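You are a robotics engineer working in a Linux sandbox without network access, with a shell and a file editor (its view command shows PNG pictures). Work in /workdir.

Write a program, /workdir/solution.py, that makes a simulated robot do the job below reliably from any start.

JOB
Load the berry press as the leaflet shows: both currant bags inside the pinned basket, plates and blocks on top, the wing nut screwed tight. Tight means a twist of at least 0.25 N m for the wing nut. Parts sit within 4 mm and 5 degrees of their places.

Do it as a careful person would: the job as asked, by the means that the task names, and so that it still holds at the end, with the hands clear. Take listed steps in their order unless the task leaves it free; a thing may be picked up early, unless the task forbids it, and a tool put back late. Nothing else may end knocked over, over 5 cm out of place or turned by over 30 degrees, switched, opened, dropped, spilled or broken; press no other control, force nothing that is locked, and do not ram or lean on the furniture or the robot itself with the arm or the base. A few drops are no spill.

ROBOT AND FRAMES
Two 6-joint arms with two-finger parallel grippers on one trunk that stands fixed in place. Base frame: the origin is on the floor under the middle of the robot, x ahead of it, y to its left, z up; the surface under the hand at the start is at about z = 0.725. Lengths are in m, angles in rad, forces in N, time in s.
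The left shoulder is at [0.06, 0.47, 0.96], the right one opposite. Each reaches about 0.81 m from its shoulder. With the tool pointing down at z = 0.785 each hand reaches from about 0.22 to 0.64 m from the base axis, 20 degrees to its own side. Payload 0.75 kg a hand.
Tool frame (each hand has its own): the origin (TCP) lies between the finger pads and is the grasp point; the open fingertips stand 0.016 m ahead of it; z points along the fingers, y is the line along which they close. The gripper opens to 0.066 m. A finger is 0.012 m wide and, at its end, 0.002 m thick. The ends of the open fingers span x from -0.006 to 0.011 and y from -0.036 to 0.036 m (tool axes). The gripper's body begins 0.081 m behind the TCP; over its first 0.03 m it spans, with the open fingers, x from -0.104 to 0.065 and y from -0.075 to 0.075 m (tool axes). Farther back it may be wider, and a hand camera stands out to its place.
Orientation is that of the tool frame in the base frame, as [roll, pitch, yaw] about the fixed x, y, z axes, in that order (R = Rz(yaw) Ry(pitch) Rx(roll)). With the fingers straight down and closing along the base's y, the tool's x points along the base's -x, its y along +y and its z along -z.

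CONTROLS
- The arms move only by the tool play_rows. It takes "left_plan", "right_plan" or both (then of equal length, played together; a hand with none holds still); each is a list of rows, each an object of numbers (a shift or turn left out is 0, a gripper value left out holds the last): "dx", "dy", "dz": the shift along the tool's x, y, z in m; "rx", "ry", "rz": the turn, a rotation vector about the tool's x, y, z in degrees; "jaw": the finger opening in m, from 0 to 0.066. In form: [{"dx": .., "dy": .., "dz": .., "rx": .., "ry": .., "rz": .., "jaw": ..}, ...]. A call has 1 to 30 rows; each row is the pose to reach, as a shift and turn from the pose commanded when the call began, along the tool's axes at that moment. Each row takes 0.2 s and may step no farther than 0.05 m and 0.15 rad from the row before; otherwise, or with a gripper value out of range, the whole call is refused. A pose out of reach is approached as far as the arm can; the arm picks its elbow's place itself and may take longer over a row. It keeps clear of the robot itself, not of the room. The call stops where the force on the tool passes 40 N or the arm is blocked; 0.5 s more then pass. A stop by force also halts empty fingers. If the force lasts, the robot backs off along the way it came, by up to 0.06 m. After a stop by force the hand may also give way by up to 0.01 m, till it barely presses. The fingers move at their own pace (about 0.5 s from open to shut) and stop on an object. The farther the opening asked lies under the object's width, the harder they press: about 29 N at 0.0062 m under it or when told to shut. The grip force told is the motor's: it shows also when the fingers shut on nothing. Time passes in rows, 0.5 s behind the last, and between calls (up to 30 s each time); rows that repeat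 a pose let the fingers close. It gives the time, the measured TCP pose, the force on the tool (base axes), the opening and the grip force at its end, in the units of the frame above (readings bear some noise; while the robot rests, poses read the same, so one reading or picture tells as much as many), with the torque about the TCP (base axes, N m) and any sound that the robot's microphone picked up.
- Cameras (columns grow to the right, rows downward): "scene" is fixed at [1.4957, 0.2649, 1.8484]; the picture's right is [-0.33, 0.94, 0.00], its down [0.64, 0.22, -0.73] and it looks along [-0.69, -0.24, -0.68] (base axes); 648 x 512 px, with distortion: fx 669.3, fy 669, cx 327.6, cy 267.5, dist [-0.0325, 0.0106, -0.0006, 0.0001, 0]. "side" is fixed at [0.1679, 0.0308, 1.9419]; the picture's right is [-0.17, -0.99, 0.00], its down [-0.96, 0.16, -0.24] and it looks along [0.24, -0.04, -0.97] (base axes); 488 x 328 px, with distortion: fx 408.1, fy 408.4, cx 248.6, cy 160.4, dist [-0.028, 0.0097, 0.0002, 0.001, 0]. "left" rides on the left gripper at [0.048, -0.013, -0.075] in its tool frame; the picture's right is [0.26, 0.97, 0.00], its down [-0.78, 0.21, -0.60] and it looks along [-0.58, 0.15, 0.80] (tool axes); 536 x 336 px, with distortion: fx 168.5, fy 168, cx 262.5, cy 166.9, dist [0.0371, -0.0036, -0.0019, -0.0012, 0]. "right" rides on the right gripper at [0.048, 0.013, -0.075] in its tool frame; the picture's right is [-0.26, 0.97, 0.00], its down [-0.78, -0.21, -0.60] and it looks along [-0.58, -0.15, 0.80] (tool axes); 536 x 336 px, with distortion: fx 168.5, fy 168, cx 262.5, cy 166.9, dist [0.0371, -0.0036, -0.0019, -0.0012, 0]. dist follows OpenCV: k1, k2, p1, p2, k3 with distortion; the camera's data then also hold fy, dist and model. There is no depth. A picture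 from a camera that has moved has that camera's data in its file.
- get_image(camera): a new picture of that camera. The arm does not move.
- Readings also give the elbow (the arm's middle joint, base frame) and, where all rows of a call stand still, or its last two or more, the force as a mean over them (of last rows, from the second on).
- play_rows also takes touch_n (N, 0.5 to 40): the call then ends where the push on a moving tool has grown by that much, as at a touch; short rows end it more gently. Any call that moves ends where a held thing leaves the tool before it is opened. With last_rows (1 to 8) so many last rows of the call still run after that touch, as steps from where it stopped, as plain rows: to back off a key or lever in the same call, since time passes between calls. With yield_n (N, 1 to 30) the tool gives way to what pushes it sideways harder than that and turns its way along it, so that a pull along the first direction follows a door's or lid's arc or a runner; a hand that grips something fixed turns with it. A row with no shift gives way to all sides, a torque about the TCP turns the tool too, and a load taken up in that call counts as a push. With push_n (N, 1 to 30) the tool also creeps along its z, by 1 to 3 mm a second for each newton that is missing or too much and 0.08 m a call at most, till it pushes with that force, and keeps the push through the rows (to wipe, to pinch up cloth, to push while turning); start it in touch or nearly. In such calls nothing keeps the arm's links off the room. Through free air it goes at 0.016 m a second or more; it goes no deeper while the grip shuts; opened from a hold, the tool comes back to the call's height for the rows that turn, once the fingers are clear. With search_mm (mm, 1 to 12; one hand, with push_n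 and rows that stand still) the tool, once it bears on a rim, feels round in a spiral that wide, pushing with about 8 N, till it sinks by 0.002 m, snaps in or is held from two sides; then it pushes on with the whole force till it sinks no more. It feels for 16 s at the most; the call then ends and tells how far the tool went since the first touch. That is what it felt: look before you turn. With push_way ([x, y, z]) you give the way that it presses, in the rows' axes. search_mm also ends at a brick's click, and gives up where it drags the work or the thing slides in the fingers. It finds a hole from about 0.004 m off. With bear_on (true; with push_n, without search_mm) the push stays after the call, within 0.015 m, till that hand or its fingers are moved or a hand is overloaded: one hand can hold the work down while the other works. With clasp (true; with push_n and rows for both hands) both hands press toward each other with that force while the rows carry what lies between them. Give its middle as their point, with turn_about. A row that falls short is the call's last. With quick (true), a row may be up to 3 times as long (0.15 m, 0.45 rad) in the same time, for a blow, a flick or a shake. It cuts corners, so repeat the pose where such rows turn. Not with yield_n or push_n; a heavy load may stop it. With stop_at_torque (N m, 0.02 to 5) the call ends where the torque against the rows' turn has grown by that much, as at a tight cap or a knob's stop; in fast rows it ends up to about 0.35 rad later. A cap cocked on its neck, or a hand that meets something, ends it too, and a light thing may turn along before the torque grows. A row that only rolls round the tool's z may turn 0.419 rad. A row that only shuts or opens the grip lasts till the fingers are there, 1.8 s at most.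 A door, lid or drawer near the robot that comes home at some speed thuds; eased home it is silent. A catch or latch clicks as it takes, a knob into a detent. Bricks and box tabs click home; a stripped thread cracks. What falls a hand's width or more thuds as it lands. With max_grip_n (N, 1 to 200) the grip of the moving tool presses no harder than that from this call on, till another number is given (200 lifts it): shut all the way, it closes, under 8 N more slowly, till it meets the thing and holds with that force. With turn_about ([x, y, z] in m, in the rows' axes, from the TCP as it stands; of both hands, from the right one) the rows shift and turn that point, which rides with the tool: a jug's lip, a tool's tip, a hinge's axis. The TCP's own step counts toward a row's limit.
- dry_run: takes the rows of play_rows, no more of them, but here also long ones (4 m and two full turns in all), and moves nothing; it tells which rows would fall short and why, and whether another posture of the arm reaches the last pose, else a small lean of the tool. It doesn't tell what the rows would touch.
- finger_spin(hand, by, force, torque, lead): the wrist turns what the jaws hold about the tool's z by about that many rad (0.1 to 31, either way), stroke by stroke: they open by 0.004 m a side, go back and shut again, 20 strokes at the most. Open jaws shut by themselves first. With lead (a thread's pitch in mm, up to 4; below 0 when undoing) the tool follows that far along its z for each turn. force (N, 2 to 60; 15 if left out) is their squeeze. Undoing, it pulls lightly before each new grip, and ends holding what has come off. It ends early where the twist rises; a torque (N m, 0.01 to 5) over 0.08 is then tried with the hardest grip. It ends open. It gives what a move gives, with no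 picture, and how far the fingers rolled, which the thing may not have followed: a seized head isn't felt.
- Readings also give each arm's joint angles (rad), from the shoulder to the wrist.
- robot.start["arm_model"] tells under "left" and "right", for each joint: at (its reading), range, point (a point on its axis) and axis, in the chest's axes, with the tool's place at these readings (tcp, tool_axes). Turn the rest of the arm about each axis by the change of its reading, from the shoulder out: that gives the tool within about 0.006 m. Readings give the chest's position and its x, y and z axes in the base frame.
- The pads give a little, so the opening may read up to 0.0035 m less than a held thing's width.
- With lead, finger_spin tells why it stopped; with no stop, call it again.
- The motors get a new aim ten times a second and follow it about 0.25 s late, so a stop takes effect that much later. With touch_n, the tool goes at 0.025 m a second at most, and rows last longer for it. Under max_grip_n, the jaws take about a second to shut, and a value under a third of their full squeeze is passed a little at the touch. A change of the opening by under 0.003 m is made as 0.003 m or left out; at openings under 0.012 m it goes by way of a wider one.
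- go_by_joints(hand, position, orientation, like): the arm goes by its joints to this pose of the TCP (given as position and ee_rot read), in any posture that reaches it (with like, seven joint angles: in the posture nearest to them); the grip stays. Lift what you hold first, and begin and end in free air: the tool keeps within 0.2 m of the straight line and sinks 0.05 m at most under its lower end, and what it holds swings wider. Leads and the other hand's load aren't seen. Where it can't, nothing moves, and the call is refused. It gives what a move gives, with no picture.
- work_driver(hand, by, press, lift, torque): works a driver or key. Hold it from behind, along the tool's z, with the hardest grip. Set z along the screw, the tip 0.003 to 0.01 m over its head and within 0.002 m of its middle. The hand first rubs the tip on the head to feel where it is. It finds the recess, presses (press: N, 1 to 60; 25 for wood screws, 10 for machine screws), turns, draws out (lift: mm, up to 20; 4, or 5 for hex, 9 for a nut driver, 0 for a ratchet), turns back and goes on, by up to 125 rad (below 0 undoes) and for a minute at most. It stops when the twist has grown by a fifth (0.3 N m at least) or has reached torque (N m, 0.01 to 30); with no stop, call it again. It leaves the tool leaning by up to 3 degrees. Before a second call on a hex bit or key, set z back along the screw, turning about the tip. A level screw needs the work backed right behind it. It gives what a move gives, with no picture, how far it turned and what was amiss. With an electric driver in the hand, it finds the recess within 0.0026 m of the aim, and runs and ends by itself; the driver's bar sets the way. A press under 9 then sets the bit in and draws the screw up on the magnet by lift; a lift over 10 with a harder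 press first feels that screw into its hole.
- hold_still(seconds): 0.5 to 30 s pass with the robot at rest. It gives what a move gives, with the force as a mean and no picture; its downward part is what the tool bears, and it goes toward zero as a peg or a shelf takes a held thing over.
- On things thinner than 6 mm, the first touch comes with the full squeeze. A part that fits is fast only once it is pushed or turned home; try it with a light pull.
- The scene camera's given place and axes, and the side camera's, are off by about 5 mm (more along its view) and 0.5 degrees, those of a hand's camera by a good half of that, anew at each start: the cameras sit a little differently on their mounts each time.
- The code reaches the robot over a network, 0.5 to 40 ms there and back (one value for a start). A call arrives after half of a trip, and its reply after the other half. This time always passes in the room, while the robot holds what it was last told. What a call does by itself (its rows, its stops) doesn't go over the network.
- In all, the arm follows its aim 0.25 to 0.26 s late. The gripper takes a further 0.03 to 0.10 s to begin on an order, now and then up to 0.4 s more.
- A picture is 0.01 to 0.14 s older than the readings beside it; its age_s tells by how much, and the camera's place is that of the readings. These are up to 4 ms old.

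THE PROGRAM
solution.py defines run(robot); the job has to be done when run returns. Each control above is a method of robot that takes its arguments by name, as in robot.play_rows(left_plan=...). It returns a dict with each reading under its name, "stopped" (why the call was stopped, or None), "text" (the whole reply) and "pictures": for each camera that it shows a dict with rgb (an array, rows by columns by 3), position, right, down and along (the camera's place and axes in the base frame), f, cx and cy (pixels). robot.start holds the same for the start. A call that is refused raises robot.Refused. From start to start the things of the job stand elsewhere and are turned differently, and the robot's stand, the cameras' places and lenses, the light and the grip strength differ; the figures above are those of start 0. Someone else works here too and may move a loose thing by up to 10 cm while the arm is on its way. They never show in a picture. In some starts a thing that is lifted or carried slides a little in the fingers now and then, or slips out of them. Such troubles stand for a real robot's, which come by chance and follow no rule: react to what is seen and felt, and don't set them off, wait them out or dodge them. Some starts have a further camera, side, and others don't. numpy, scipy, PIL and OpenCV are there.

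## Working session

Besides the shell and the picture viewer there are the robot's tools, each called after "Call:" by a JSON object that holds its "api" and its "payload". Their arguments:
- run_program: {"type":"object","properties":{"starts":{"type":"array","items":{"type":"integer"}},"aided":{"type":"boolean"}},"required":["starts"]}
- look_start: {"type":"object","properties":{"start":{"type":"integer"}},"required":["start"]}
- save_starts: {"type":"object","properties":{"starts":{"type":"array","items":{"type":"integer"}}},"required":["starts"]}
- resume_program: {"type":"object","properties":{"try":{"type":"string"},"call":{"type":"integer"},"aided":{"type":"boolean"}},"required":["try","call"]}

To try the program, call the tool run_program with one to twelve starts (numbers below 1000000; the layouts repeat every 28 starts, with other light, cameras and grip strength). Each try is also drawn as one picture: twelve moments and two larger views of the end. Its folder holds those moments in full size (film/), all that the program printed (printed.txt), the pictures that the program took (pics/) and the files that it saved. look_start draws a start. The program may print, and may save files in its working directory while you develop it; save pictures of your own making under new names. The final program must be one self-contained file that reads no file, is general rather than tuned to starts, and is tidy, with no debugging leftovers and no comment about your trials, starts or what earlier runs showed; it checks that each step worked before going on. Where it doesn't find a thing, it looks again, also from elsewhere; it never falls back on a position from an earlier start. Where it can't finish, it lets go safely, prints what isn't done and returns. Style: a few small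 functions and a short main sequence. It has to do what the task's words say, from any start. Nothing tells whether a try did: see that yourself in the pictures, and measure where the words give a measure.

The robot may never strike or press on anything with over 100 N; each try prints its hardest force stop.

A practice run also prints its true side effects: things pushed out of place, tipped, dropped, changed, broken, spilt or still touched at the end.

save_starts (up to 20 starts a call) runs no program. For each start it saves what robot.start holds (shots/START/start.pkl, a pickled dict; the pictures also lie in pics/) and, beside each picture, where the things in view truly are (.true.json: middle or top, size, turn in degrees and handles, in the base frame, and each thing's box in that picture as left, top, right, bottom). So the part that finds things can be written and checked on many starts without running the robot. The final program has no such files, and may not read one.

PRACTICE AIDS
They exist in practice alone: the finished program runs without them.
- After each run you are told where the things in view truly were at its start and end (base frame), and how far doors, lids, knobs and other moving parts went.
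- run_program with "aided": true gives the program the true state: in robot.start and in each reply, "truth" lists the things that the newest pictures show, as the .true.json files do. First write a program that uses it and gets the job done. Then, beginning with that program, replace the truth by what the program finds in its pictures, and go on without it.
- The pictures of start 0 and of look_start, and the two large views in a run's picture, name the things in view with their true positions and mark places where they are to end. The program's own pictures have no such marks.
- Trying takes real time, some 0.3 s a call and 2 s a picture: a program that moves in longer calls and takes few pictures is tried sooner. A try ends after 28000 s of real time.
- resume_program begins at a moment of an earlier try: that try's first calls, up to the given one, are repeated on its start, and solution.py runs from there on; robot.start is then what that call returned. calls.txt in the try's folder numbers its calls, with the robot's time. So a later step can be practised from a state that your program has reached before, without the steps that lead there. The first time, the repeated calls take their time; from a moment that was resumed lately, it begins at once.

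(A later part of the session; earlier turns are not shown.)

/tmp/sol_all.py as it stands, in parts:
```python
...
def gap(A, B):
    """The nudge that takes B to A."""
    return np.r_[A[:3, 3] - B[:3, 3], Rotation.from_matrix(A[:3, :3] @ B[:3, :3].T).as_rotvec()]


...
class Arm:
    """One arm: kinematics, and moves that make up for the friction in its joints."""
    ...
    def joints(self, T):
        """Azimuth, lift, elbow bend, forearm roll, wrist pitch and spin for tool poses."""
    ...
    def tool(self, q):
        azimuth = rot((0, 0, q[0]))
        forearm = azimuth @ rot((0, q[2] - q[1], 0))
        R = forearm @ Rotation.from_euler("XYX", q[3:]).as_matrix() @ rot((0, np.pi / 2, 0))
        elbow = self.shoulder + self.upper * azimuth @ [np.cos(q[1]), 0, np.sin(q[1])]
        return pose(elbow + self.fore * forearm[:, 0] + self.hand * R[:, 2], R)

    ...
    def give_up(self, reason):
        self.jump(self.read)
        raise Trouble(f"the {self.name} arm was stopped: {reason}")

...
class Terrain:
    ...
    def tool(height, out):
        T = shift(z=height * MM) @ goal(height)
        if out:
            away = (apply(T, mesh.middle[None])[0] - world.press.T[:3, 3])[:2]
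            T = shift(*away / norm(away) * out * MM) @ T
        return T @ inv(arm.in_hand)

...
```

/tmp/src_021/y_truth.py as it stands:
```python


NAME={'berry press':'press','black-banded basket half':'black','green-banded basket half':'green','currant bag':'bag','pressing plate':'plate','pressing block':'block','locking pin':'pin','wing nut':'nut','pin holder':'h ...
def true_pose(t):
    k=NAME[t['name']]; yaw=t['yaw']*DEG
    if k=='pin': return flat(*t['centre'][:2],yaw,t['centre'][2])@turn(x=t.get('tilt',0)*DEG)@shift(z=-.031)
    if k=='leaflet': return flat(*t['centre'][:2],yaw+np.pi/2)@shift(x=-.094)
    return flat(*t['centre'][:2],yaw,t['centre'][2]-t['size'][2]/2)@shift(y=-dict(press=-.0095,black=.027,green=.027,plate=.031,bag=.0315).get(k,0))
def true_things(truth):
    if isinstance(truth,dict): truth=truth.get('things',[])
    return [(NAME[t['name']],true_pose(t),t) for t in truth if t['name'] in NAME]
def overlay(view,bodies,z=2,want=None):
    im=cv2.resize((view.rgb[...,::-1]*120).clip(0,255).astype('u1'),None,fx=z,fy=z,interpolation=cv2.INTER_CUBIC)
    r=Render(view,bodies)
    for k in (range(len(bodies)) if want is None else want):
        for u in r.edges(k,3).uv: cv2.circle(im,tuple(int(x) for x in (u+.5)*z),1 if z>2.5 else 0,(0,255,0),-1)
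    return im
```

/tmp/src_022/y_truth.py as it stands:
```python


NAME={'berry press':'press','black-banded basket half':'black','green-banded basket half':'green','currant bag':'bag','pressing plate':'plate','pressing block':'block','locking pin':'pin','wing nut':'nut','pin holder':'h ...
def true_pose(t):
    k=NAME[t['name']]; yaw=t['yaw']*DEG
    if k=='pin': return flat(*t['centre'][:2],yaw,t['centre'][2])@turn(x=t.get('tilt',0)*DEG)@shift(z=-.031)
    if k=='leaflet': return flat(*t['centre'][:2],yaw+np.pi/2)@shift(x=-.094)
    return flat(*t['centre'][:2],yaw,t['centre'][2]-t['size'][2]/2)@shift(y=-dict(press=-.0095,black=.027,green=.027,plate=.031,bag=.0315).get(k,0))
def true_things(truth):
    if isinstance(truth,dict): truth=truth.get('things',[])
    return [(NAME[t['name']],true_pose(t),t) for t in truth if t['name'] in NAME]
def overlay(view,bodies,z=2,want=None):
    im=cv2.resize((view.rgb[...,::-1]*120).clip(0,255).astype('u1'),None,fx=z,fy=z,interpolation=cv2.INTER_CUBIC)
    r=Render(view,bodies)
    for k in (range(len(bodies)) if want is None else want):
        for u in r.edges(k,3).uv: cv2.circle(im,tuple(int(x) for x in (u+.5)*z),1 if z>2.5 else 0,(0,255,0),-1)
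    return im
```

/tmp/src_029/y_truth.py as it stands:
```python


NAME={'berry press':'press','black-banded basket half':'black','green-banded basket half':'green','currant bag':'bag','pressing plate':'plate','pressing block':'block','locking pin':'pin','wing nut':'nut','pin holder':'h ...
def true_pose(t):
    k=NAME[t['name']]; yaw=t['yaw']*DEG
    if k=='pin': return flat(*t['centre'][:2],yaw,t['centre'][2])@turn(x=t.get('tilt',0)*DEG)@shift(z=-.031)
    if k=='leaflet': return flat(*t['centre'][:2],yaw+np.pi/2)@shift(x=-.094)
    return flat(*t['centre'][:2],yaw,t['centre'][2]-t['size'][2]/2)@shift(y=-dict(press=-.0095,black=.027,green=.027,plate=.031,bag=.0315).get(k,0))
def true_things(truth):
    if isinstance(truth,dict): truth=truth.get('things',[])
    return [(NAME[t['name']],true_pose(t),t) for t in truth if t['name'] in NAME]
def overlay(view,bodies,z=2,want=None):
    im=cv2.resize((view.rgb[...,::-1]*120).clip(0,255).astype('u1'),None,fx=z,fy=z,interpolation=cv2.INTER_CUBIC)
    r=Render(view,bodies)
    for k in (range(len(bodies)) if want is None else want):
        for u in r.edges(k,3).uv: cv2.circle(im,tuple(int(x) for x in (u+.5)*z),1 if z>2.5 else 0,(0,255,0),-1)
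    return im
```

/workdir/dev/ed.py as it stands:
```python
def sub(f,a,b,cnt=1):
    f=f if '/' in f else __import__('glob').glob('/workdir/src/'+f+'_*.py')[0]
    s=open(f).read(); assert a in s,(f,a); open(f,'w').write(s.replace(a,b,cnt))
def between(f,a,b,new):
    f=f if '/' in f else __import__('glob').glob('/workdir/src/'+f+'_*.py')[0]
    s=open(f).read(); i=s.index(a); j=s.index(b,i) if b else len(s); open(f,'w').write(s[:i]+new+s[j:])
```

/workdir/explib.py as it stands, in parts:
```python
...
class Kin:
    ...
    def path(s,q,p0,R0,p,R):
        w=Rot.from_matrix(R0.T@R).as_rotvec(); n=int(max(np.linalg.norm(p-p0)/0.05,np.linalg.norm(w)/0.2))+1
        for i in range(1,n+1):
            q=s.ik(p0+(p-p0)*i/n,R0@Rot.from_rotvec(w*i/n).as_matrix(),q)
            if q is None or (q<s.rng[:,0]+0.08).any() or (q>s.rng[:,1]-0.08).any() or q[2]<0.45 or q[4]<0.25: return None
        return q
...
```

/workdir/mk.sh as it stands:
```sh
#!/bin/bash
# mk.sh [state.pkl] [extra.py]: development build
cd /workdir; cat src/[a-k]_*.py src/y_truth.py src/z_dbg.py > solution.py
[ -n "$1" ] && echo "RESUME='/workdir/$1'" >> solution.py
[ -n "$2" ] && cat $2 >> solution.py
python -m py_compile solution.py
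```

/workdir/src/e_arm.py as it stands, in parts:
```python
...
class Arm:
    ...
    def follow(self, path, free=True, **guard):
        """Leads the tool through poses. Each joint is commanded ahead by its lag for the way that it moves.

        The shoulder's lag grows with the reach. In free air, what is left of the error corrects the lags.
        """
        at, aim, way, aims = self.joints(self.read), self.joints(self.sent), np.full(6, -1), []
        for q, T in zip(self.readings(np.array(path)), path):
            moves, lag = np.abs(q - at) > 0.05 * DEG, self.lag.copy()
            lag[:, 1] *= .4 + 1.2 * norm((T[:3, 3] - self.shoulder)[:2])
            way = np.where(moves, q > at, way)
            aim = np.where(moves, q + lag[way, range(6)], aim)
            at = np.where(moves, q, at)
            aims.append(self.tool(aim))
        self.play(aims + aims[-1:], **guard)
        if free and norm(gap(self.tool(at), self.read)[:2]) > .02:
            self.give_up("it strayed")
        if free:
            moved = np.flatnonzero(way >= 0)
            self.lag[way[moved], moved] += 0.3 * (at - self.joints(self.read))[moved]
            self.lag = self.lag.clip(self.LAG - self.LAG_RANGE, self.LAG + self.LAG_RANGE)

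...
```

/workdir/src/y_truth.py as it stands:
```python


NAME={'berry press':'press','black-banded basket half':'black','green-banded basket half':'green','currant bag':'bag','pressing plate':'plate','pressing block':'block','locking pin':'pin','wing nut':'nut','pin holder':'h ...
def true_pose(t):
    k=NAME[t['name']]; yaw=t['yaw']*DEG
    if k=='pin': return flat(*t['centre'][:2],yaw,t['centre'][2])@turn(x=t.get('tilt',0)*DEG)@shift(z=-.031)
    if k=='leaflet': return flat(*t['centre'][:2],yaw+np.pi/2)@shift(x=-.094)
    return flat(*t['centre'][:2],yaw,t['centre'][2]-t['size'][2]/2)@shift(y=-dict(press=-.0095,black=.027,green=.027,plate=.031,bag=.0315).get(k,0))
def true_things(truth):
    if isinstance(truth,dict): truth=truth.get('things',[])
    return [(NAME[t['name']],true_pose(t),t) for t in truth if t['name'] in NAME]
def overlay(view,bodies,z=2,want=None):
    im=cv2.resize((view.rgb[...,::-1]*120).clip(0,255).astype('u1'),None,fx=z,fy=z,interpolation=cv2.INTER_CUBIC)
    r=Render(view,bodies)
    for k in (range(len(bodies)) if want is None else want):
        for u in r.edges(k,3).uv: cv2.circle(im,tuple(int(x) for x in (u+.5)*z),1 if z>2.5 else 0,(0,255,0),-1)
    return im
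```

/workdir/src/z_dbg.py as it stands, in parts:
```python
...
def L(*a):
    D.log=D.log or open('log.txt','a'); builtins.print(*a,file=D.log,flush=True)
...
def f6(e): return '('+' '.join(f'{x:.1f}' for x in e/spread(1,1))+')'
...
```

Call:
{"api": "resume_program", "payload": {"try": "033_start242", "call": 505}}

```text
start 242: the program ran to its end; ended at 1095 s after 17 calls; force stops 0; side effects: none; picture: runs/036_start242/film.png
truly, at the start (base frame, m): berry press middle [0.488, -0.092, 0.812], turned -101.0 degrees; black-banded basket half middle [0.556, 0.358, 0.775], turned 102.0 degrees; green-banded basket half middle [0.422, 0.138, 0.775], turned 8.0 degrees; currant bag middle [0.516, -0.3, 0.761], turned 7.0 degrees; pressing plate middle [0.745, -0.404, 0.742], turned 143.0 degrees; pressing block middle [0.297, -0.239, 0.737], turned 18.0 degrees; locking pin middle [0.58, 0.141, 0.733], turned 37.0 degrees; currant bag middle [0.301, -0.072, 0.761], turned -95.0 degrees; pressing plate middle [0.587, -0.422, 0.742], turned 117.0 degrees; pressing block middle [0.373, -0.4, 0.737], turned -125.0 degrees; locking pin middle [0.332, 0.292, 0.733], turned -19.0 degrees; wing nut middle [0.265, 0.175, 0.745], turned -46.0 degrees; pin holder middle [0.391, 0.285, 0.742], turned 1.0 degrees; leaflet middle [0.775, -0.072, 0.858], turned -79.0 degrees
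truly, at the end (base frame, m): berry press middle [0.385, -0.012, 0.812], turned -103.0 degrees; black-banded basket half middle [0.422, -0.019, 0.809], turned -103.0 degrees; green-banded basket half middle [0.366, -0.007, 0.809], turned 77.0 degrees; currant bag middle [0.425, -0.02, 0.795], turned -103.0 degrees; pressing plate middle [0.743, -0.405, 0.742], turned 143.0 degrees; pressing block middle [0.297, -0.239, 0.737], turned 18.0 degrees; locking pin middle [0.411, 0.062, 0.848], turned 11.0 degrees; currant bag middle [0.361, -0.007, 0.795], turned 78.0 degrees; pressing plate middle [0.364, -0.007, 0.848], turned 77.0 degrees; pressing block middle [0.373, -0.4, 0.737], turned -125.0 degrees; locking pin middle [0.377, -0.087, 0.848], turned 43.0 degrees; wing nut middle [0.265, 0.175, 0.745], turned -46.0 degrees; enamel jug middle [0.829, -0.639, 0.785], turned -120.0 degrees; leaflet middle [0.775, -0.072, 0.858], turned -79.0 degrees; pin holder middle [0.392, 0.285, 0.742], turned 1.0 degrees
 0.1  0.  -3.1  0.   0.   0. ] [ 0.3    0.159  0.539 -0.889  0.849 -1.72 ] [-15.6, -4.9, 5.2]
-0.004 [ 0.1  0.1 -5.1  0.   0.   0. ] [ 0.3    0.154  0.536 -0.891  0.848 -1.718] [-17.6, -4.6, 5.3]
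-0.006 [ 0.1 -0.2 -7.2  0.   0.   0. ] [ 0.299  0.15   0.534 -0.892  0.846 -1.716] [-17.3, -4.4, 5.2]
-0.008 [ 0.9    0.    -7.1    0.03  -0.305 -0.069] [ 0.3    0.147  0.53  -0.897  0.845 -1.71 ] [-9.9, -2.9, 5.2]
[-3.2   -0.8   34.4   -0.312  1.202  0.207]
jump [ 0.002 -2.997  0.932  0.168 -0.532  0.143]
0.5 [ 0.3    0.3    0.538 -0.791  0.947 -1.871] [-0.017 -0.946  2.172  0.093 -0.685  0.309] clock: 1083.5 left_position: [0.2744, 0.4509, 1.0268] left_ee_rot: [3.068, -0.019, 3.075] left_wrist
0.45 [ 0.3    0.293  0.486 -0.793  0.951 -1.87 ] [-0.003  0.124  2.071 -0.002 -0.443  0.368] clock: 1084.7 left_position: [0.2743, 0.4509, 1.0268] left_ee_rot: [3.068, -0.019, 3.075] left_wrist
0.4 [ 0.3    0.264  0.428 -0.794  0.952 -1.868] [-0.011 -0.153  1.602 -0.097 -0.386  0.484] clock: 1085.8 left_position: [0.2743, 0.4509, 1.0269] left_ee_rot: [3.068, -0.019, 3.075] left_wrist
0.35 [ 0.299  0.239  0.378 -0.793  0.955 -1.867] [-0.021 -0.13   1.605 -0.032 -0.223  0.506] clock: 1087.0 left_position: [0.2743, 0.4509, 1.0269] left_ee_rot: [3.068, -0.019, 3.075] left_wrist
0.3 [ 0.3    0.202  0.302 -0.786  0.964 -1.88 ] [-0.005 -0.828  0.125  0.381  0.291 -0.219] clock: 1088.1 left_position: [0.2743, 0.4509, 1.0269] left_ee_rot: [3.068, -0.019, 3.075] left_wrist
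0.25 [ 0.3    0.191  0.285 -0.794  0.956 -1.866] [ 0.004 -0.037  1.98  -0.056 -0.157  0.566] clock: 1089.2 left_position: [0.2742, 0.4509, 1.0269] left_ee_rot: [3.068, -0.019, 3.075] left_wrist
0.2 [ 0.3    0.155  0.211 -0.786  0.964 -1.878] [-0.015 -0.623  0.605  0.39   0.25  -0.13 ] clock: 1090.4 left_position: [0.2742, 0.4509, 1.027] left_ee_rot: [3.068, -0.019, 3.075] left_wrist_
0.1 [ 0.299  0.149  0.2   -0.813  0.935 -1.839] [-0.023  1.866  5.746 -1.186 -1.385  2.102] clock: 1091.5 left_position: [0.2742, 0.4509, 1.027] left_ee_rot: [3.068, -0.019, 3.075] left_wrist_
[ 0.3    0.147  0.196 -0.812  0.937 -1.841] clock: 1092.3
left_position: [0.2742, 0.4509, 1.027]
left_ee_rot: [3.068, -0.019, 3.075]
left_wrist_force: [2.6, 0.1, 0.1]
left_ft_torque: [0.03, 0.0, 0.01]
left_width: 0.0659
left_grasp_force: 0.1
left_joint angles: [0.155, -0.457, 0.0, 2.126, -0.072, 1.499, 0.094]
left_elbow: [-0.0179, 0.4822, 1.2
back [-28.4    -4.4     8.      0.018  -0.492  -0.406]
jump [ 3.9    2.5   29.9    0.647 -2.227  0.069]
```

```bash
cd /workdir; cat > /tmp/e2.py <<'E'
import sys; sys.path.insert(0,'dev')
from ed import *
sub('e','''            self.give_up("it strayed")
        if free:
''','''            self.give_up("it strayed")
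        if free and norm(gap(self.tool(at), self.read)[:3]) > .007:
            self.jump(self.sent)  # A row that falls short leaves the robot's commanded pose apart from this one.
        if free:
''')
E
python /tmp/e2.py; cat > dev/x_take.py <<'E'

_jump=Arm.jump
def jump(self,T):
    r,same=self.read,T is self.sent
    _jump(self,T)
    if same: L('   RESYNC',self.name,bool(self.load),f6(gap(self.read,r)),np.round(self.joints(r),2))
Arm.jump=jump
E
./mk.sh "" dev/x_take.py; rm -rf runs/034*/pics runs/034*/dbg runs/034*/*.pkl
```

```text
(no output)
```

Call:
{"api": "run_program", "payload": {"starts": [250,251,252,253,254,255,256,257,258,259,260,261], "aided": true}}

```text
start 250: the program ran to its end; ended at 1773 s after 1142 calls; force stops 0; side effects: none; picture: runs/037_start250/film.png
truly, at the start (base frame, m): berry press middle [0.49, -0.057, 0.812], turned -97.0 degrees; black-banded basket half middle [0.482, 0.159, 0.775], turned 158.0 degrees; green-banded basket half middle [0.309, 0.189, 0.775], turned -90.0 degrees; currant bag middle [0.664, -0.138, 0.761], turned -95.0 degrees; pressing plate middle [0.511, -0.282, 0.742], turned 64.0 degrees; pressing block middle [0.529, -0.41, 0.737], turned -63.0 degrees; locking pin middle [0.333, 0.319, 0.733], turned 84.0 degrees; currant bag middle [0.356, -0.336, 0.761], turned -104.0 degrees; pressing plate middle [0.673, -0.41, 0.742], turned 156.0 degrees; pressing block middle [0.311, -0.164, 0.737], turned 103.0 degrees; locking pin middle [0.319, 0.361, 0.733], turned -169.0 degrees; wing nut middle [0.636, 0.425, 0.745], turned 175.0 degrees; pin holder middle [0.44, 0.335, 0.742], turned 0.0 degrees
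truly, at the end (base frame, m): berry press middle [0.397, -0.004, 0.812], turned -106.0 degrees; black-banded basket half middle [0.434, -0.014, 0.809], turned -106.0 degrees; green-banded basket half middle [0.379, 0.003, 0.809], turned 73.0 degrees; currant bag middle [0.438, -0.015, 0.795], turned -106.0 degrees; pressing plate middle [0.376, 0.003, 0.848], turned 72.0 degrees; pressing block middle [0.401, -0.025, 0.871], turned 76.0 degrees; locking pin middle [0.428, 0.068, 0.848], turned -12.0 degrees; currant bag middle [0.376, 0.002, 0.795], turned 74.0 degrees; pressing plate middle [0.437, -0.013, 0.848], turned -106.0 degrees; pressing block middle [0.415, 0.014, 0.871], turned 75.0 degrees; locking pin middle [0.384, -0.08, 0.848], turned 70.0 degrees; wing nut middle [0.406, -0.007, 0.902], turned -8.0 degrees; pin holder middle [0.441, 0.334, 0.742], turned 0.0 degrees

start 251: the program ran to its end; ended at 1859 s after 1168 calls; force stops 0; side effects: none; picture: runs/037_start251/film.png
truly, at the start (base frame, m): berry press middle [0.415, -0.14, 0.812], turned -1.0 degrees; black-banded basket half middle [0.479, 0.083, 0.775], turned 115.0 degrees; green-banded basket half middle [0.339, 0.08, 0.775], turned 91.0 degrees; currant bag middle [0.49, -0.575, 0.761], turned -155.0 degrees; pressing plate middle [0.628, -0.383, 0.742], turned 93.0 degrees; pressing block middle [0.243, -0.053, 0.737], turned -73.0 degrees; locking pin middle [0.501, 0.226, 0.733], turned 32.0 degrees; currant bag middle [0.265, -0.495, 0.761], turned 132.0 degrees; pressing plate middle [0.407, -0.406, 0.742], turned -17.0 degrees; pressing block middle [0.228, -0.191, 0.737], turned 36.0 degrees; locking pin middle [0.312, 0.208, 0.733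], turned -113.0 degrees; wing nut middle [0.486, 0.349, 0.745], turned -129.0 degrees; pin holder middle [0.34, 0.285, 0.742], turned 0.0 degrees; leaflet middle [0.704, -0.035, 0.858], turned -97.0 degrees
truly, at the end (base frame, m): berry press middle [0.384, -0.028, 0.812], turned 8.0 degrees; black-banded basket half middle [0.378, 0.009, 0.809], turned 8.0 degrees; green-banded basket half middle [0.386, -0.047, 0.809], turned -172.0 degrees; currant bag middle [0.378, 0.015, 0.795], turned 8.0 degrees; pressing plate middle [0.38, 0.013, 0.848], turned 7.0 degrees; pressing block middle [0.363, -0.02, 0.871], turned -173.0 degrees; locking pin middle [0.459, -0.008, 0.848], turned 23.0 degrees; currant bag middle [0.387, -0.049, 0.795], turned -172.0 degrees; pressing plate middle [0.388, -0.05, 0.848], turned -172.0 degrees; pressing block middle [0.404, -0.011, 0.871], turned 6.0 degrees; locking pin middle [0.307, -0.029, 0.848], turned 94.0 degrees; wing nut middle [0.383, -0.019, 0.902], turned 89.0 degrees; pin holder middle [0.34, 0.285, 0.742], turned 0.0 degrees

start 252: the program ran to its end; ended at 1870 s after 1184 calls; force stops 0; side effects: none; picture: runs/037_start252/film.png
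truly, at the start (base frame, m): berry press middle [0.551, -0.1, 0.812], turned -90.0 degrees; black-banded basket half middle [0.61, 0.106, 0.775], turned -90.0 degrees; green-banded basket half middle [0.483, 0.11, 0.775], turned 81.0 degrees; currant bag middle [0.653, -0.367, 0.761], turned -13.0 degrees; pressing plate middle [0.753, -0.478, 0.742], turned -63.0 degrees; pressing block middle [0.442, -0.258, 0.737], turned -126.0 degrees; locking pin middle [0.384, 0.198, 0.733], turned 11.0 degrees; currant bag middle [0.384, -0.152, 0.761], turned 90.0 degrees; pressing plate middle [0.547, -0.343, 0.742], turned -97.0 degrees; pressing block middle [0.403, -0.335, 0.737], turned -89.0 degrees; locking pin middle [0.596, 0.251, 0.733], turned 90.0 degrees; wing nut middle [0.472, 0.419, 0.745], turned -24.0 degrees; pin holder middle [0.49, 0.285, 0.742], turned 0.0 degrees
truly, at the end (base frame, m): berry press middle [0.416, -0.02, 0.812], turned -88.0 degrees; black-banded basket half middle [0.455, -0.018, 0.809], turned -89.0 degrees; green-banded basket half middle [0.397, -0.019, 0.809], turned 92.0 degrees; currant bag middle [0.394, -0.019, 0.795], turned 93.0 degrees; pressing plate middle [0.394, -0.021, 0.848], turned 91.0 degrees; pressing block middle [0.428, -0.041, 0.871], turned -87.0 degrees; locking pin middle [0.424, 0.058, 0.848], turned 2.0 degrees; currant bag middle [0.459, -0.019, 0.795], turned -90.0 degrees; pressing plate middle [0.458, -0.018, 0.848], turned -88.0 degrees; pressing block middle [0.425, 0.002, 0.871], turned 94.0 degrees; locking pin middle [0.428, -0.095, 0.848], turned 88.0 degrees; wing nut middle [0.426, -0.02, 0.902], turned 117.0 degrees; pin holder middle [0.49, 0.285, 0.742], turned 0.0 degrees
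[165] Trying again: the fingers did not get round the plate
[171] Trying again: the right arm was stopped: stopped in row 8 (right hand): the held thing left the tool; the commanded pose is now the measured one

start 253: the program ran to its end; ended at 1728 s after 1108 calls; force stops 0; side effects: none; picture: runs/037_start253/film.png
truly, at the start (base frame, m): berry press middle [0.434, -0.083, 0.812], turned -102.0 degrees; black-banded basket half middle [0.402, 0.119, 0.775], turned 165.0 degrees; green-banded basket half middle [0.503, 0.314, 0.775], turned -22.0 degrees; currant bag middle [0.277, -0.477, 0.761], turned 150.0 degrees; pressing plate middle [0.456, -0.339, 0.742], turned 92.0 degrees; pressing block middle [0.39, -0.502, 0.737], turned -21.0 degrees; locking pin middle [0.217, 0.237, 0.733], turned 141.0 degrees; currant bag middle [0.35, -0.26, 0.761], turned 159.0 degrees; pressing plate middle [0.57, -0.454, 0.742], turned -134.0 degrees; pressing block middle [0.242, -0.112, 0.737], turned 122.0 degrees; locking pin middle [0.593, 0.104, 0.733], turned -169.0 degrees; wing nut middle [0.283, 0.39, 0.745], turned 126.0 degrees; pin holder middle [0.34, 0.285, 0.742], turned 0.0 degrees; leaflet middle [0.731, -0.114, 0.858], turned -90.0 degrees
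truly, at the end (base frame, m): berry press middle [0.366, -0.038, 0.812], turned -108.0 degrees; black-banded basket half middle [0.402, -0.048, 0.809], turned -108.0 degrees; green-banded basket half middle [0.348, -0.031, 0.809], turned 72.0 degrees; currant bag middle [0.407, -0.051, 0.795], turned -108.0 degrees; pressing plate middle [0.404, -0.05, 0.848], turned -108.0 degrees; pressing block middle [0.381, -0.02, 0.871], turned 73.0 degrees; locking pin middle [0.352, -0.112, 0.848], turned 58.0 degrees; currant bag middle [0.344, -0.032, 0.795], turned 72.0 degrees; pressing plate middle [0.346, -0.031, 0.848], turned 72.0 degrees; pressing block middle [0.37, -0.06, 0.871], turned -107.0 degrees; locking pin middle [0.399, 0.033, 0.848], turned -7.0 degrees; wing nut middle [0.375, -0.041, 0.902], turned -111.0 degrees; pin holder middle [0.34, 0.285, 0.742], turned 0.0 degrees

start 254: the program ran to its end; ended at 1774 s after 1145 calls; force stops 0; side effects: none; picture: runs/037_start254/film.png
truly, at the start (base frame, m): berry press middle [0.555, -0.106, 0.812], turned -98.0 degrees; black-banded basket half middle [0.587, 0.092, 0.775], turned -159.0 degrees; green-banded basket half middle [0.435, 0.124, 0.775], turned 87.0 degrees; currant bag middle [0.533, -0.337, 0.761], turned -107.0 degrees; pressing plate middle [0.466, -0.501, 0.742], turned 86.0 degrees; pressing block middle [0.344, 0.065, 0.737], turned 2.0 degrees; locking pin middle [0.472, 0.379, 0.733], turned -77.0 degrees; currant bag middle [0.751, -0.326, 0.761], turned 0.0 degrees; pressing plate middle [0.413, -0.346, 0.742], turned 179.0 degrees; pressing block middle [0.629, -0.447, 0.737], turned -172.0 degrees; locking pin middle [0.619, 0.192,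 0.733], turned 110.0 degrees; wing nut middle [0.327, 0.3, 0.745], turned -159.0 degrees; pin holder middle [0.44, 0.285, 0.742], turned 0.0 degrees
truly, at the end (base frame, m): berry press middle [0.359, -0.037, 0.812], turned -106.0 degrees; black-banded basket half middle [0.395, -0.047, 0.809], turned -106.0 degrees; green-banded basket half middle [0.34, -0.031, 0.809], turned 74.0 degrees; currant bag middle [0.4, -0.046, 0.795], turned -105.0 degrees; pressing plate middle [0.399, -0.047, 0.848], turned -106.0 degrees; pressing block middle [0.373, -0.019, 0.871], turned 74.0 degrees; locking pin middle [0.389, 0.035, 0.848], turned -20.0 degrees; currant bag middle [0.337, -0.031, 0.795], turned 76.0 degrees; pressing plate middle [0.337, -0.029, 0.848], turned 73.0 degrees; pressing block middle [0.364, -0.058, 0.871], turned -107.0 degrees; locking pin middle [0.345, -0.113, 0.848], turned 59.0 degrees; wing nut middle [0.368, -0.04, 0.902], turned -108.0 degrees; pin holder middle [0.44, 0.285, 0.742], turned 0.0 degrees

start 255: the program ran to its end; ended at 1688 s after 1074 calls; force stops 1, the hardest at 40 N; side effects: none; picture: runs/037_start255/film.png
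truly, at the start (base frame, m): berry press middle [0.45, -0.05, 0.812], turned -90.0 degrees; black-banded basket half middle [0.519, 0.19, 0.775], turned -98.0 degrees; green-banded basket half middle [0.287, 0.367, 0.775], turned 85.0 degrees; currant bag middle [0.678, -0.275, 0.761], turned 102.0 degrees; pressing plate middle [0.557, -0.336, 0.742], turned -72.0 degrees; pressing block middle [0.553, -0.206, 0.737], turned 67.0 degrees; locking pin middle [0.304, 0.211, 0.733], turned 156.0 degrees; currant bag middle [0.337, -0.218, 0.761], turned -46.0 degrees; pressing plate middle [0.431, -0.349, 0.742], turned -84.0 degrees; pressing block middle [0.333, -0.322, 0.737], turned 57.0 degrees; locking pin middle [0.338, 0.113, 0.733], turned -173.0 degrees; wing nut middle [0.642, 0.308, 0.745], turned 9.0 degrees; pin holder middle [0.39, 0.335, 0.742], turned 0.0 degrees
truly, at the end (base frame, m): berry press middle [0.387, 0.005, 0.812], turned -89.0 degrees; black-banded basket half middle [0.425, 0.005, 0.809], turned -89.0 degrees; green-banded basket half middle [0.367, 0.004, 0.809], turned 91.0 degrees; currant bag middle [0.365, 0.005, 0.795], turned 91.0 degrees; pressing plate middle [0.428, 0.006, 0.848], turned -89.0 degrees; pressing block middle [0.398, -0.015, 0.871], turned 91.0 degrees; locking pin middle [0.397, -0.072, 0.848], turned 87.0 degrees; currant bag middle [0.429, 0.005, 0.795], turned -90.0 degrees; pressing plate middle [0.364, 0.006, 0.848], turned 90.0 degrees; pressing block middle [0.396, 0.027, 0.871], turned 91.0 degrees; locking pin middle [0.394, 0.082, 0.848], turned 6.0 degrees; wing nut middle [0.396, 0.005, 0.902], turned -49.0 degrees; pin holder middle [0.39, 0.335, 0.742], turned 0.0 degrees
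[89] Trying again: the left arm was stopped: stopped in row 2 (left hand): the held thing left the tool; the commanded pose is now the measured one
[136] Trying again: the right arm was stopped: stopped in row 5 (right hand): the held thing left the tool; the commanded pose is now the measured one
[156] Trying again: the right arm was stopped: stopped in row 17 (right hand): the held thing left the tool; the commanded pose is now the measured one

start 256: the program ran to its end; ended at 1777 s after 1137 calls; force stops 0; side effects: none; picture: runs/037_start256/film.png
truly, at the start (base frame, m): berry press middle [0.543, -0.108, 0.812], turned -100.0 degrees; black-banded basket half middle [0.599, 0.214, 0.775], turned -11.0 degrees; green-banded basket half middle [0.384, 0.117, 0.775], turned -51.0 degrees; currant bag middle [0.684, -0.381, 0.761], turned -3.0 degrees; pressing plate middle [0.569, -0.341, 0.742], turned 105.0 degrees; pressing block middle [0.342, -0.196, 0.737], turned 115.0 degrees; locking pin middle [0.585, 0.374, 0.733], turned -66.0 degrees; currant bag middle [0.351, -0.322, 0.761], turned -92.0 degrees; pressing plate middle [0.389, -0.507, 0.742], turned -131.0 degrees; pressing block middle [0.467, -0.335, 0.737], turned 155.0 degrees; locking pin middle [0.316, 0.272, 0.733], turned 46.0 degrees; wing nut middle [0.431, 0.389, 0.745], turned 15.0 degrees; pin holder middle [0.44, 0.285, 0.742], turned 0.0 degrees
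truly, at the end (base frame, m): berry press middle [0.394, 0.007, 0.812], turned -106.0 degrees; black-banded basket half middle [0.43, -0.002, 0.809], turned -106.0 degrees; green-banded basket half middle [0.375, 0.013, 0.809], turned 74.0 degrees; currant bag middle [0.434, -0.004, 0.795], turned -106.0 degrees; pressing plate middle [0.433, -0.004, 0.848], turned -106.0 degrees; pressing block middle [0.404, 0.026, 0.871], turned -108.0 degrees; locking pin middle [0.381, -0.068, 0.848], turned -3.0 degrees; currant bag middle [0.37, 0.013, 0.795], turned 76.0 degrees; pressing plate middle [0.372, 0.014, 0.848], turned 74.0 degrees; pressing block middle [0.397, -0.014, 0.871], turned -107.0 degrees; locking pin middle [0.424, 0.08, 0.848], turned -5.0 degrees; wing nut middle [0.403, 0.004, 0.902], turned 135.0 degrees; pin holder middle [0.44, 0.285, 0.742], turned 0.0 degrees
[78] The bag sits badly and is taken again.
[135] Trying again: the left arm was stopped: stopped in row 5 (left hand): the held thing left the tool; the commanded pose is now the measured one

start 257: the program ran to its end; ended at 1771 s after 1105 calls; force stops 0; side effects: none; picture: runs/037_start257/film.png
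truly, at the start (base frame, m): berry press middle [0.45, -0.1, 0.812], turned -90.0 degrees; black-banded basket half middle [0.48, 0.113, 0.775], turned 76.0 degrees; green-banded basket half middle [0.32, 0.13, 0.775], turned -45.0 degrees; currant bag middle [0.572, -0.316, 0.761], turned -89.0 degrees; pressing plate middle [0.27, -0.24, 0.742], turned -87.0 degrees; pressing block middle [0.282, -0.064, 0.737], turned 11.0 degrees; locking pin middle [0.35, 0.373, 0.733], turned 50.0 degrees; currant bag middle [0.441, -0.283, 0.761], turned 139.0 degrees; pressing plate middle [0.493, -0.44, 0.742], turned -3.0 degrees; pressing block middle [0.316, -0.447, 0.737], turned 55.0 degrees; locking pin middle [0.623, 0.38, 0.733], turned -71.0 degrees; wing nut middle [0.489, 0.28, 0.745], turned -79.0 degrees; pin holder middle [0.39, 0.285, 0.742], turned 0.0 degrees
truly, at the end (base frame, m): berry press middle [0.415, -0.026, 0.812], turned -98.0 degrees; black-banded basket half middle [0.453, -0.03, 0.809], turned -97.0 degrees; green-banded basket half middle [0.397, -0.022, 0.809], turned 82.0 degrees; currant bag middle [0.393, -0.023, 0.795], turned 83.0 degrees; pressing plate middle [0.394, -0.022, 0.848], turned 82.0 degrees; pressing block middle [0.427, -0.006, 0.871], turned -98.0 degrees; locking pin middle [0.415, -0.102, 0.848], turned 61.0 degrees; currant bag middle [0.458, -0.033, 0.795], turned -98.0 degrees; pressing plate middle [0.458, -0.031, 0.848], turned -98.0 degrees; pressing block middle [0.423, -0.047, 0.871], turned -97.0 degrees; locking pin middle [0.435, 0.05, 0.848], turned -18.0 degrees; wing nut middle [0.425, -0.027, 0.902], turned -76.0 degrees; pin holder middle [0.39, 0.285, 0.742], turned 0.0 degrees
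[24] Trying again: the press is not where it was

start 258: the program ran to its end; ended at 1706 s after 1091 calls; force stops 0; side effects: none; picture: runs/037_start258/film.png
truly, at the start (base frame, m): berry press middle [0.468, -0.111, 0.812], turned 93.0 degrees; black-banded basket half middle [0.566, 0.154, 0.775], turned -89.0 degrees; green-banded basket half middle [0.387, 0.097, 0.775], turned 165.0 degrees; currant bag middle [0.628, -0.295, 0.761], turned -7.0 degrees; pressing plate middle [0.651, -0.434, 0.742], turned -150.0 degrees; pressing block middle [0.339, -0.296, 0.737], turned 66.0 degrees; locking pin middle [0.343, 0.346, 0.733], turned -14.0 degrees; currant bag middle [0.52, -0.289, 0.761], turned 93.0 degrees; pressing plate middle [0.438, -0.474, 0.742], turned 98.0 degrees; pressing block middle [0.321, -0.426, 0.737], turned -1.0 degrees; locking pin middle [0.332, 0.211, 0.733], turned -86.0 degrees; wing nut middle [0.604, 0.377, 0.745], turned 59.0 degrees; pin holder middle [0.44, 0.285, 0.742], turned 0.0 degrees
truly, at the end (base frame, m): berry press middle [0.393, -0.069, 0.812], turned 87.0 degrees; black-banded basket half middle [0.356, -0.067, 0.809], turned 87.0 degrees; green-banded basket half middle [0.413, -0.07, 0.809], turned -92.0 degrees; currant bag middle [0.418, -0.071, 0.795], turned -95.0 degrees; pressing plate middle [0.417, -0.07, 0.848], turned -93.0 degrees; pressing block middle [0.385, -0.09, 0.871], turned 90.0 degrees; locking pin middle [0.388, 0.008, 0.848], turned -7.0 degrees; currant bag middle [0.351, -0.066, 0.795], turned 83.0 degrees; pressing plate middle [0.353, -0.068, 0.848], turned 87.0 degrees; pressing block middle [0.385, -0.048, 0.871], turned 90.0 degrees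; locking pin middle [0.382, -0.146, 0.848], turned 55.0 degrees; wing nut middle [0.384, -0.069, 0.902], turned -92.0 degrees; pin holder middle [0.44, 0.285, 0.742], turned 0.0 degrees

start 259: the program ran to its end; ended at 1714 s after 1079 calls; force stops 0; side effects: none; picture: runs/037_start259/film.png
truly, at the start (base frame, m): berry press middle [0.459, -0.028, 0.812], turned -6.0 degrees; black-banded basket half middle [0.25, -0.001, 0.775], turned 103.0 degrees; green-banded basket half middle [0.302, 0.183, 0.775], turned -29.0 degrees; currant bag middle [0.545, -0.298, 0.761], turned -76.0 degrees; pressing plate middle [0.509, -0.423, 0.742], turned 36.0 degrees; pressing block middle [0.328, -0.223, 0.737], turned -40.0 degrees; locking pin middle [0.438, 0.324, 0.733], turned 11.0 degrees; currant bag middle [0.424, -0.279, 0.761], turned 67.0 degrees; pressing plate middle [0.221, -0.207, 0.742], turned 86.0 degrees; pressing block middle [0.33, -0.343, 0.737], turned 161.0 degrees; locking pin middle [0.578, 0.315, 0.733], turned -149.0 degrees; wing nut middle [0.47, 0.19, 0.745], turned -52.0 degrees; pin holder middle [0.34, 0.335, 0.742], turned 0.0 degrees; leaflet middle [0.738, -0.073, 0.858], turned -91.0 degrees
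truly, at the end (base frame, m): berry press middle [0.415, -0.036, 0.812], turned -11.0 degrees; black-banded basket half middle [0.423, 0.001, 0.809], turned -11.0 degrees; green-banded basket half middle [0.411, -0.055, 0.809], turned 169.0 degrees; currant bag middle [0.423, 0.006, 0.795], turned -11.0 degrees; pressing plate middle [0.412, -0.057, 0.848], turned 168.0 degrees; pressing block middle [0.398, -0.023, 0.871], turned -10.0 degrees; locking pin middle [0.492, -0.043, 0.848], turned 28.0 degrees; currant bag middle [0.412, -0.06, 0.795], turned 168.0 degrees; pressing plate middle [0.425, 0.005, 0.848], turned -12.0 degrees; pressing block middle [0.44, -0.03, 0.871], turned -11.0 degrees; locking pin middle [0.342, -0.012, 0.848], turned 90.0 degrees; wing nut middle [0.417, -0.027, 0.902], turned 105.0 degrees; pin holder middle [0.34, 0.335, 0.742], turned 0.0 degrees

start 260: the program ran to its end; ended at 1650 s after 1088 calls; force stops 0; side effects: none; picture: runs/037_start260/film.png
truly, at the start (base frame, m): berry press middle [0.516, -0.039, 0.812], turned -92.0 degrees; black-banded basket half middle [0.579, 0.175, 0.775], turned -90.0 degrees; green-banded basket half middle [0.418, 0.195, 0.775], turned -87.0 degrees; currant bag middle [0.619, -0.214, 0.761], turned -144.0 degrees; pressing plate middle [0.533, -0.441, 0.742], turned 169.0 degrees; pressing block middle [0.402, -0.216, 0.737], turned 15.0 degrees; locking pin middle [0.312, 0.369, 0.733], turned 161.0 degrees; currant bag middle [0.38, -0.4, 0.761], turned -143.0 degrees; pressing plate middle [0.494, -0.308, 0.742], turned -70.0 degrees; pressing block middle [0.341, -0.138, 0.737], turned -174.0 degrees; locking pin middle [0.635, 0.326,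 0.733], turned 1.0 degrees; wing nut middle [0.662, 0.436, 0.745], turned 46.0 degrees; pin holder middle [0.44, 0.335, 0.742], turned 0.0 degrees
truly, at the end (base frame, m): berry press middle [0.381, -0.019, 0.812], turned -102.0 degrees; black-banded basket half middle [0.418, -0.026, 0.809], turned -102.0 degrees; green-banded basket half middle [0.363, -0.015, 0.809], turned 78.0 degrees; currant bag middle [0.422, -0.026, 0.795], turned -101.0 degrees; pressing plate middle [0.359, -0.014, 0.848], turned 76.0 degrees; pressing block middle [0.385, -0.041, 0.871], turned -99.0 degrees; locking pin middle [0.407, 0.054, 0.848], turned -2.0 degrees; currant bag middle [0.359, -0.014, 0.795], turned 78.0 degrees; pressing plate middle [0.421, -0.026, 0.848], turned -102.0 degrees; pressing block middle [0.396, 0.0, 0.871], turned 79.0 degrees; locking pin middle [0.375, -0.096, 0.848], turned 76.0 degrees; wing nut middle [0.39, -0.021, 0.902], turned 156.0 degrees; pin holder middle [0.44, 0.335, 0.742], turned 0.0 degrees

start 261: the program ran to its end; ended at 1630 s after 1070 calls; force stops 0; side effects: none; picture: runs/037_start261/film.png
truly, at the start (base frame, m): berry press middle [0.53, -0.049, 0.812], turned -93.0 degrees; black-banded basket half middle [0.599, 0.196, 0.775], turned -72.0 degrees; green-banded basket half middle [0.428, 0.186, 0.775], turned -73.0 degrees; currant bag middle [0.621, -0.267, 0.761], turned -73.0 degrees; pressing plate middle [0.527, -0.445, 0.742], turned -94.0 degrees; pressing block middle [0.335, -0.004, 0.737], turned -86.0 degrees; locking pin middle [0.442, 0.442, 0.733], turned -49.0 degrees; currant bag middle [0.481, -0.262, 0.761], turned -56.0 degrees; pressing plate middle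 [0.338, -0.247, 0.742], turned 45.0 degrees; pressing block middle [0.328, -0.382, 0.737], turned -36.0 degrees; locking pin middle [0.333, 0.059, 0.733], turned -99.0 degrees; wing nut middle [0.63, 0.393, 0.745], turned -1.0 degrees; pin holder middle [0.44, 0.335, 0.742], turned 0.0 degrees
truly, at the end (base frame, m): berry press middle [0.404, -0.047, 0.812], turned -118.0 degrees; black-banded basket half middle [0.437, -0.066, 0.809], turned -118.0 degrees; green-banded basket half middle [0.387, -0.039, 0.809], turned 62.0 degrees; currant bag middle [0.442, -0.067, 0.795], turned -118.0 degrees; pressing plate middle [0.441, -0.066, 0.848], turned -119.0 degrees; pressing block middle [0.422, -0.034, 0.871], turned -117.0 degrees; locking pin middle [0.448, 0.016, 0.848], turned -18.0 degrees; currant bag middle [0.385, -0.037, 0.795], turned 62.0 degrees; pressing plate middle [0.385, -0.038, 0.848], turned 61.0 degrees; pressing block middle [0.404, -0.07, 0.871], turned 63.0 degrees; locking pin middle [0.375, -0.12, 0.848], turned 48.0 degrees; wing nut middle [0.413, -0.052, 0.902], turned -77.0 degrees; pin holder middle [0.44, 0.335, 0.742], turned 0.0 degrees
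```

```bash
cd /workdir; rm -rf runs/037*/pics; grep -c RESYNC runs/037*/log.txt | tr '\n' ' '; echo; grep -h RESYNC runs/037*/log.txt | sort -t'(' -k2 | awk 'NR<=70' | cut -c1-130; grep -B3 -A3 'STOP.*40\|STOP.*force' runs/037_start255/log.txt | cut -c1-220; grep -B8 'did not get round' runs/037_start252/log.txt | cut -c1-200
```

```text
runs/037_start250/log.txt:6 runs/037_start251/log.txt:4 runs/037_start252/log.txt:4 runs/037_start253/log.txt:3 runs/037_start254/log.txt:5 runs/037_start255/log.txt:5 runs/037_start256/log.txt:6 runs/037_start257/log.txt:6 runs/037_start258/log.txt:6 runs/037_start259/log.txt:3 runs/037_start260/log.txt:4 runs/037_start261/log.txt:5 
   RESYNC right True (-0.1 -0.1 0.1 -0.1 0.0 -0.0) [0.32 0.22 0.46 0.72 0.96 1.74]
   RESYNC left True (-0.1 -0.1 0.4 0.0 0.0 0.0) [-0.42  0.57  0.87 -0.28  1.18 -1.84]
   RESYNC left True (-0.1 0.0 0.1 -0.0 -0.0 -0.1) [-0.96  0.61  0.6   0.05  1.24  0.07]
   RESYNC right True (-0.1 0.0 0.2 0.0 0.0 0.0) [0.03 0.48 0.99 0.05 1.48 0.05]
   RESYNC left True (-0.1 0.0 0.3 -0.1 -0.0 0.0) [-0.89  0.66  0.68 -0.18  1.3   0.59]
   RESYNC left True (-0.1 0.1 1.3 0.1 0.1 0.0) [-0.63  0.35  0.7   0.06  1.57  0.28]
   RESYNC left False (-0.2 0.3 -1.2 -0.1 -0.1 -0.0) [-0.88  0.68  0.61 -0.18  1.35 -0.65]
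   RESYNC left True (-0.4 0.1 -0.2 -0.0 0.0 -0.0) [-0.77  0.55  0.57 -0.45  1.08 -2.46]
   RESYNC left True (-0.4 0.1 0.1 0.0 -0.0 -0.1) [-0.31  0.55  1.09  0.47  0.97 -1.58]
   RESYNC right True (-0.6 -0.5 -2.4 -0.3 0.3 -0.0) [ 0.82  0.61  0.74  0.2   1.23 -0.84]
   RESYNC left True (-0.9 0.1 0.0 0.1 0.2 -0.0) [-0.13  0.63  1.26  0.04  0.54 -0.26]
   RESYNC left False (0.0 -0.2 0.4 -0.0 -0.0 0.0) [-0.97  0.73  0.7   0.07  1.38 -0.18]
   RESYNC left True (0.0 0.0 -0.2 0.0 0.0 0.0) [-0.95  0.63  0.65 -0.15  1.35 -2.48]
   RESYNC right True (0.0 0.0 0.1 0.0 0.0 0.0) [-0.03  0.37  0.73  0.43  1.22  1.39]
   RESYNC left False (0.0 0.0 0.2 0.0 0.0 0.0) [-0.91  0.71  0.68 -0.23  1.35 -0.04]
   RESYNC left False (0.0 0.0 0.2 0.0 0.0 0.1) [-0.88  0.73  0.72 -0.07  1.27 -0.55]
   RESYNC left True (0.0 0.0 0.3 0.0 -0.1 0.0) [-1.    0.64  0.7  -0.11  1.26 -2.59]
   RESYNC left True (0.0 0.1 0.1 0.0 0.0 0.0) [-0.75  0.61  0.98 -0.42  0.96 -1.95]
   RESYNC right True (0.0 0.2 1.0 0.0 0.0 0.0) [ 0.98  0.51  1.04  0.41  0.71 -0.89]
   RESYNC right True (0.1 -0.1 0.2 0.0 0.0 0.0) [ 0.19  0.26  0.37  0.35  1.49 -1.65]
   RESYNC left True (0.1 -0.1 0.4 -0.1 0.0 -0.2) [-0.73  0.64  0.98 -0.    1.25 -2.15]
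   RESYNC right True (0.1 -0.1 0.6 0.0 0.0 0.0) [ 0.28  0.38  0.62  0.26  1.15 -1.03]
   RESYNC left True (0.1 -0.1 1.1 -0.0 -0.0 -0.1) [-0.71  0.41  0.6  -0.24  1.65  2.25]
   RESYNC left True (0.1 -0.2 0.5 -0.1 -0.1 -0.1) [-0.3   0.4   0.75  0.07  1.05  2.58]
   RESYNC left True (0.1 -0.2 0.5 0.0 0.0 0.1) [-0.78  0.42  0.64  0.32  0.99  2.42]
   RESYNC left True (0.1 -0.4 0.7 -0.0 -0.1 -0.0) [-0.68  0.47  0.66 -0.07  1.41 -0.09]
   RESYNC left False (0.1 0.0 0.2 -0.0 -0.1 -0.1) [-1.01  0.64  0.54  0.05  1.47 -0.18]
   RESYNC left True (0.1 0.0 0.4 -0.1 -0.1 -0.0) [-0.96  0.65  0.65  0.11  1.28  2.77]
   RESYNC right True (0.1 0.1 0.5 0.0 0.0 0.0) [ 0.48  0.42  0.75 -0.39  1.42 -1.13]
   RESYNC right True (0.1 0.1 0.5 0.0 0.0 0.0) [0.2  0.27 0.47 0.35 1.14 1.41]
   RESYNC left True (0.2 -0.1 0.4 0.0 0.0 0.0) [-0.28  0.79  1.25  0.05  1.16  0.16]
   RESYNC left True (0.2 -0.1 0.5 0.0 0.0 0.0) [-0.77  0.49  0.71 -0.08  1.4   0.29]
   RESYNC left True (0.2 -0.1 0.6 -0.0 0.0 0.1) [-0.3   0.72  1.28 -0.56  0.51 -2.4 ]
   RESYNC left True (0.2 -0.2 0.5 0.0 0.0 0.0) [-0.75  0.66  1.02  0.06  1.21 -2.05]
   RESYNC left True (0.2 -0.3 1.3 -0.1 -0.1 -0.0) [-0.76  0.38  0.53 -0.33  1.71  2.38]
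   RESYNC left True (0.2 -0.3 1.7 -0.0 -0.1 -0.1) [-0.6   0.39  0.53 -0.18  1.52 -0.75]
   RESYNC left True (0.2 -0.5 0.8 0.0 0.0 -0.1) [-0.43  0.45  0.64 -0.24  1.19 -2.22]
   RESYNC right True (0.2 0.0 0.5 0.0 0.0 0.0) [ 0.18  0.4   0.64 -0.13  1.06  0.23]
   RESYNC right True (0.2 0.0 0.5 0.0 0.0 0.0) [ 0.21  0.46  0.8  -0.51  1.29 -1.34]
   RESYNC left True (0.2 0.0 0.9 0.0 -0.0 0.1) [-0.43  0.37  0.56 -0.36  1.    0.74]
   RESYNC left True (0.2 0.1 0.6 0.0 0.0 0.0) [-0.14  0.39  0.76  0.25  1.06  2.12]
   RESYNC right True (0.3 0.2 0.5 0.0 0.0 0.0) [ 0.41  0.57  0.99  0.05  0.85 -0.22]
   RESYNC right True (0.3 0.2 0.5 0.1 -0.1 0.0) [ 0.51  0.6   1.06 -0.36  1.2   1.85]
   RESYNC left True (0.3 0.7 2.3 0.0 0.0 0.0) [-0.87  0.47  0.35 -0.22  1.3   0.51]
   RESYNC left True (0.4 -0.1 0.7 0.0 0.0 -0.1) [-0.39  0.46  0.7  -0.28  1.13 -2.1 ]
   RESYNC left True (0.4 0.0 0.9 -0.1 -0.1 -0.1) [-0.76  0.59  0.96 -0.39  0.99 -1.95]
   RESYNC left True (0.5 -0.1 0.5 -0.1 -0.1 0.1) [-0.31  0.79  1.54 -0.4   0.71  1.44]
   RESYNC right True (0.5 -0.2 1.0 -0.1 0.0 0.1) [ 0.22  0.74  1.32  0.35  1.   -1.66]
   RESYNC left True (0.5 -0.3 0.9 -0.0 -0.1 0.0) [-0.06  0.57  1.1  -0.06  0.75  0.04]
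   RESYNC left True (0.5 -1.1 1.5 -0.3 -0.1 -0.0) [-1.25  0.65  1.02 -0.01  1.31  0.12]
   RESYNC right True (0.5 0.2 2.3 0.0 -0.2 0.0) [ 0.34  0.4   0.62 -0.1   1.27 -2.62]
   RESYNC right True (0.6 0.0 1.3 -0.1 -0.1 -0.0) [ 0.58  0.41  0.66 -0.19  1.03  0.73]
   RESYNC right True (0.6 0.3 2.0 0.1 -0.2 0.1) [ 0.22  0.37  0.68 -0.11  0.67  0.22]
   RESYNC right True (0.8 0.0 0.9 -0.1 -0.1 0.0) [-0.13  0.61  1.09 -0.17  1.43  2.6 ]
   RESYNC right True (1.0 -0.1 1.6 -0.0 -0.1 -0.0) [-0.08  0.43  0.69  0.17  1.37 -1.89]
   RESYNC left True (1.1 -1.1 7.5 -0.5 -0.6 -0.0) [-0.81  0.5   0.39 -0.13  1.51 -2.66]
   RESYNC left True (1.6 -0.5 4.0 -0.2 -0.5 -0.0) [-0.16  0.63  1.26  0.08  1.32  0.2 ]
>> take c215 pin left cost 1.5 seat (1, 260) contact [ 0.  0. 52.] toolz [-0.0, -0.91, -0.42] spare 0.016 rough False
 88 c217 379s l [315 240  68] w32.0 pin:0.66
 89 c219 380s l [312 239  36] w32.0 pin:0.53
STOP play_rows stopped in row 1 (left hand): the force on the tool passed its limit at 40 N (the readings are from after the stop); the commanded pose is now the measured one
STOP play_rows stopped in row 2 (left hand): the held thing left the tool; the commanded pose is now the measured one
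PRINT Trying again: the left arm was stopped: stopped in row 2 (left hand): the held thing left the tool; the commanded pose is now the measured one
>> recover c224 
>> correction c385 
161 c387 626s r [406 -50 246] w65.5 pre:0.33 bla:0.45 gre:0.38 bag:0.13 bag:0.47 pla:0.54 pin:0.57
162 c389 630s r [416 -28 253] w65.5 pre:0.39 bla:0.44 gre:0.44 bag:0.17 bag:0.34 pla:0.46 pin:0.61
   seat plate 0 0.35 est(-1.0 0.8 106.6 0.3 0.1 -0.3) true(-1.5 1.6 106.5 0.0 0.0 -0.0) tilt 0
163 c392 637s r [ 699 -480  175] w65.5 pla:0.54
>> take c392 plate right cost 3.7 seat None contact [ 0.  29.  32.5] toolz [0.0, 0.64, -0.77] spare 0.016 rough True
164 c395 644s r [ 739 -487   86] w33.5 pla:0.54
165 c397 645s r [ 743 -486   56] w33.5 pla:0.43
PRINT Trying again: the fingers did not get round the plate
```

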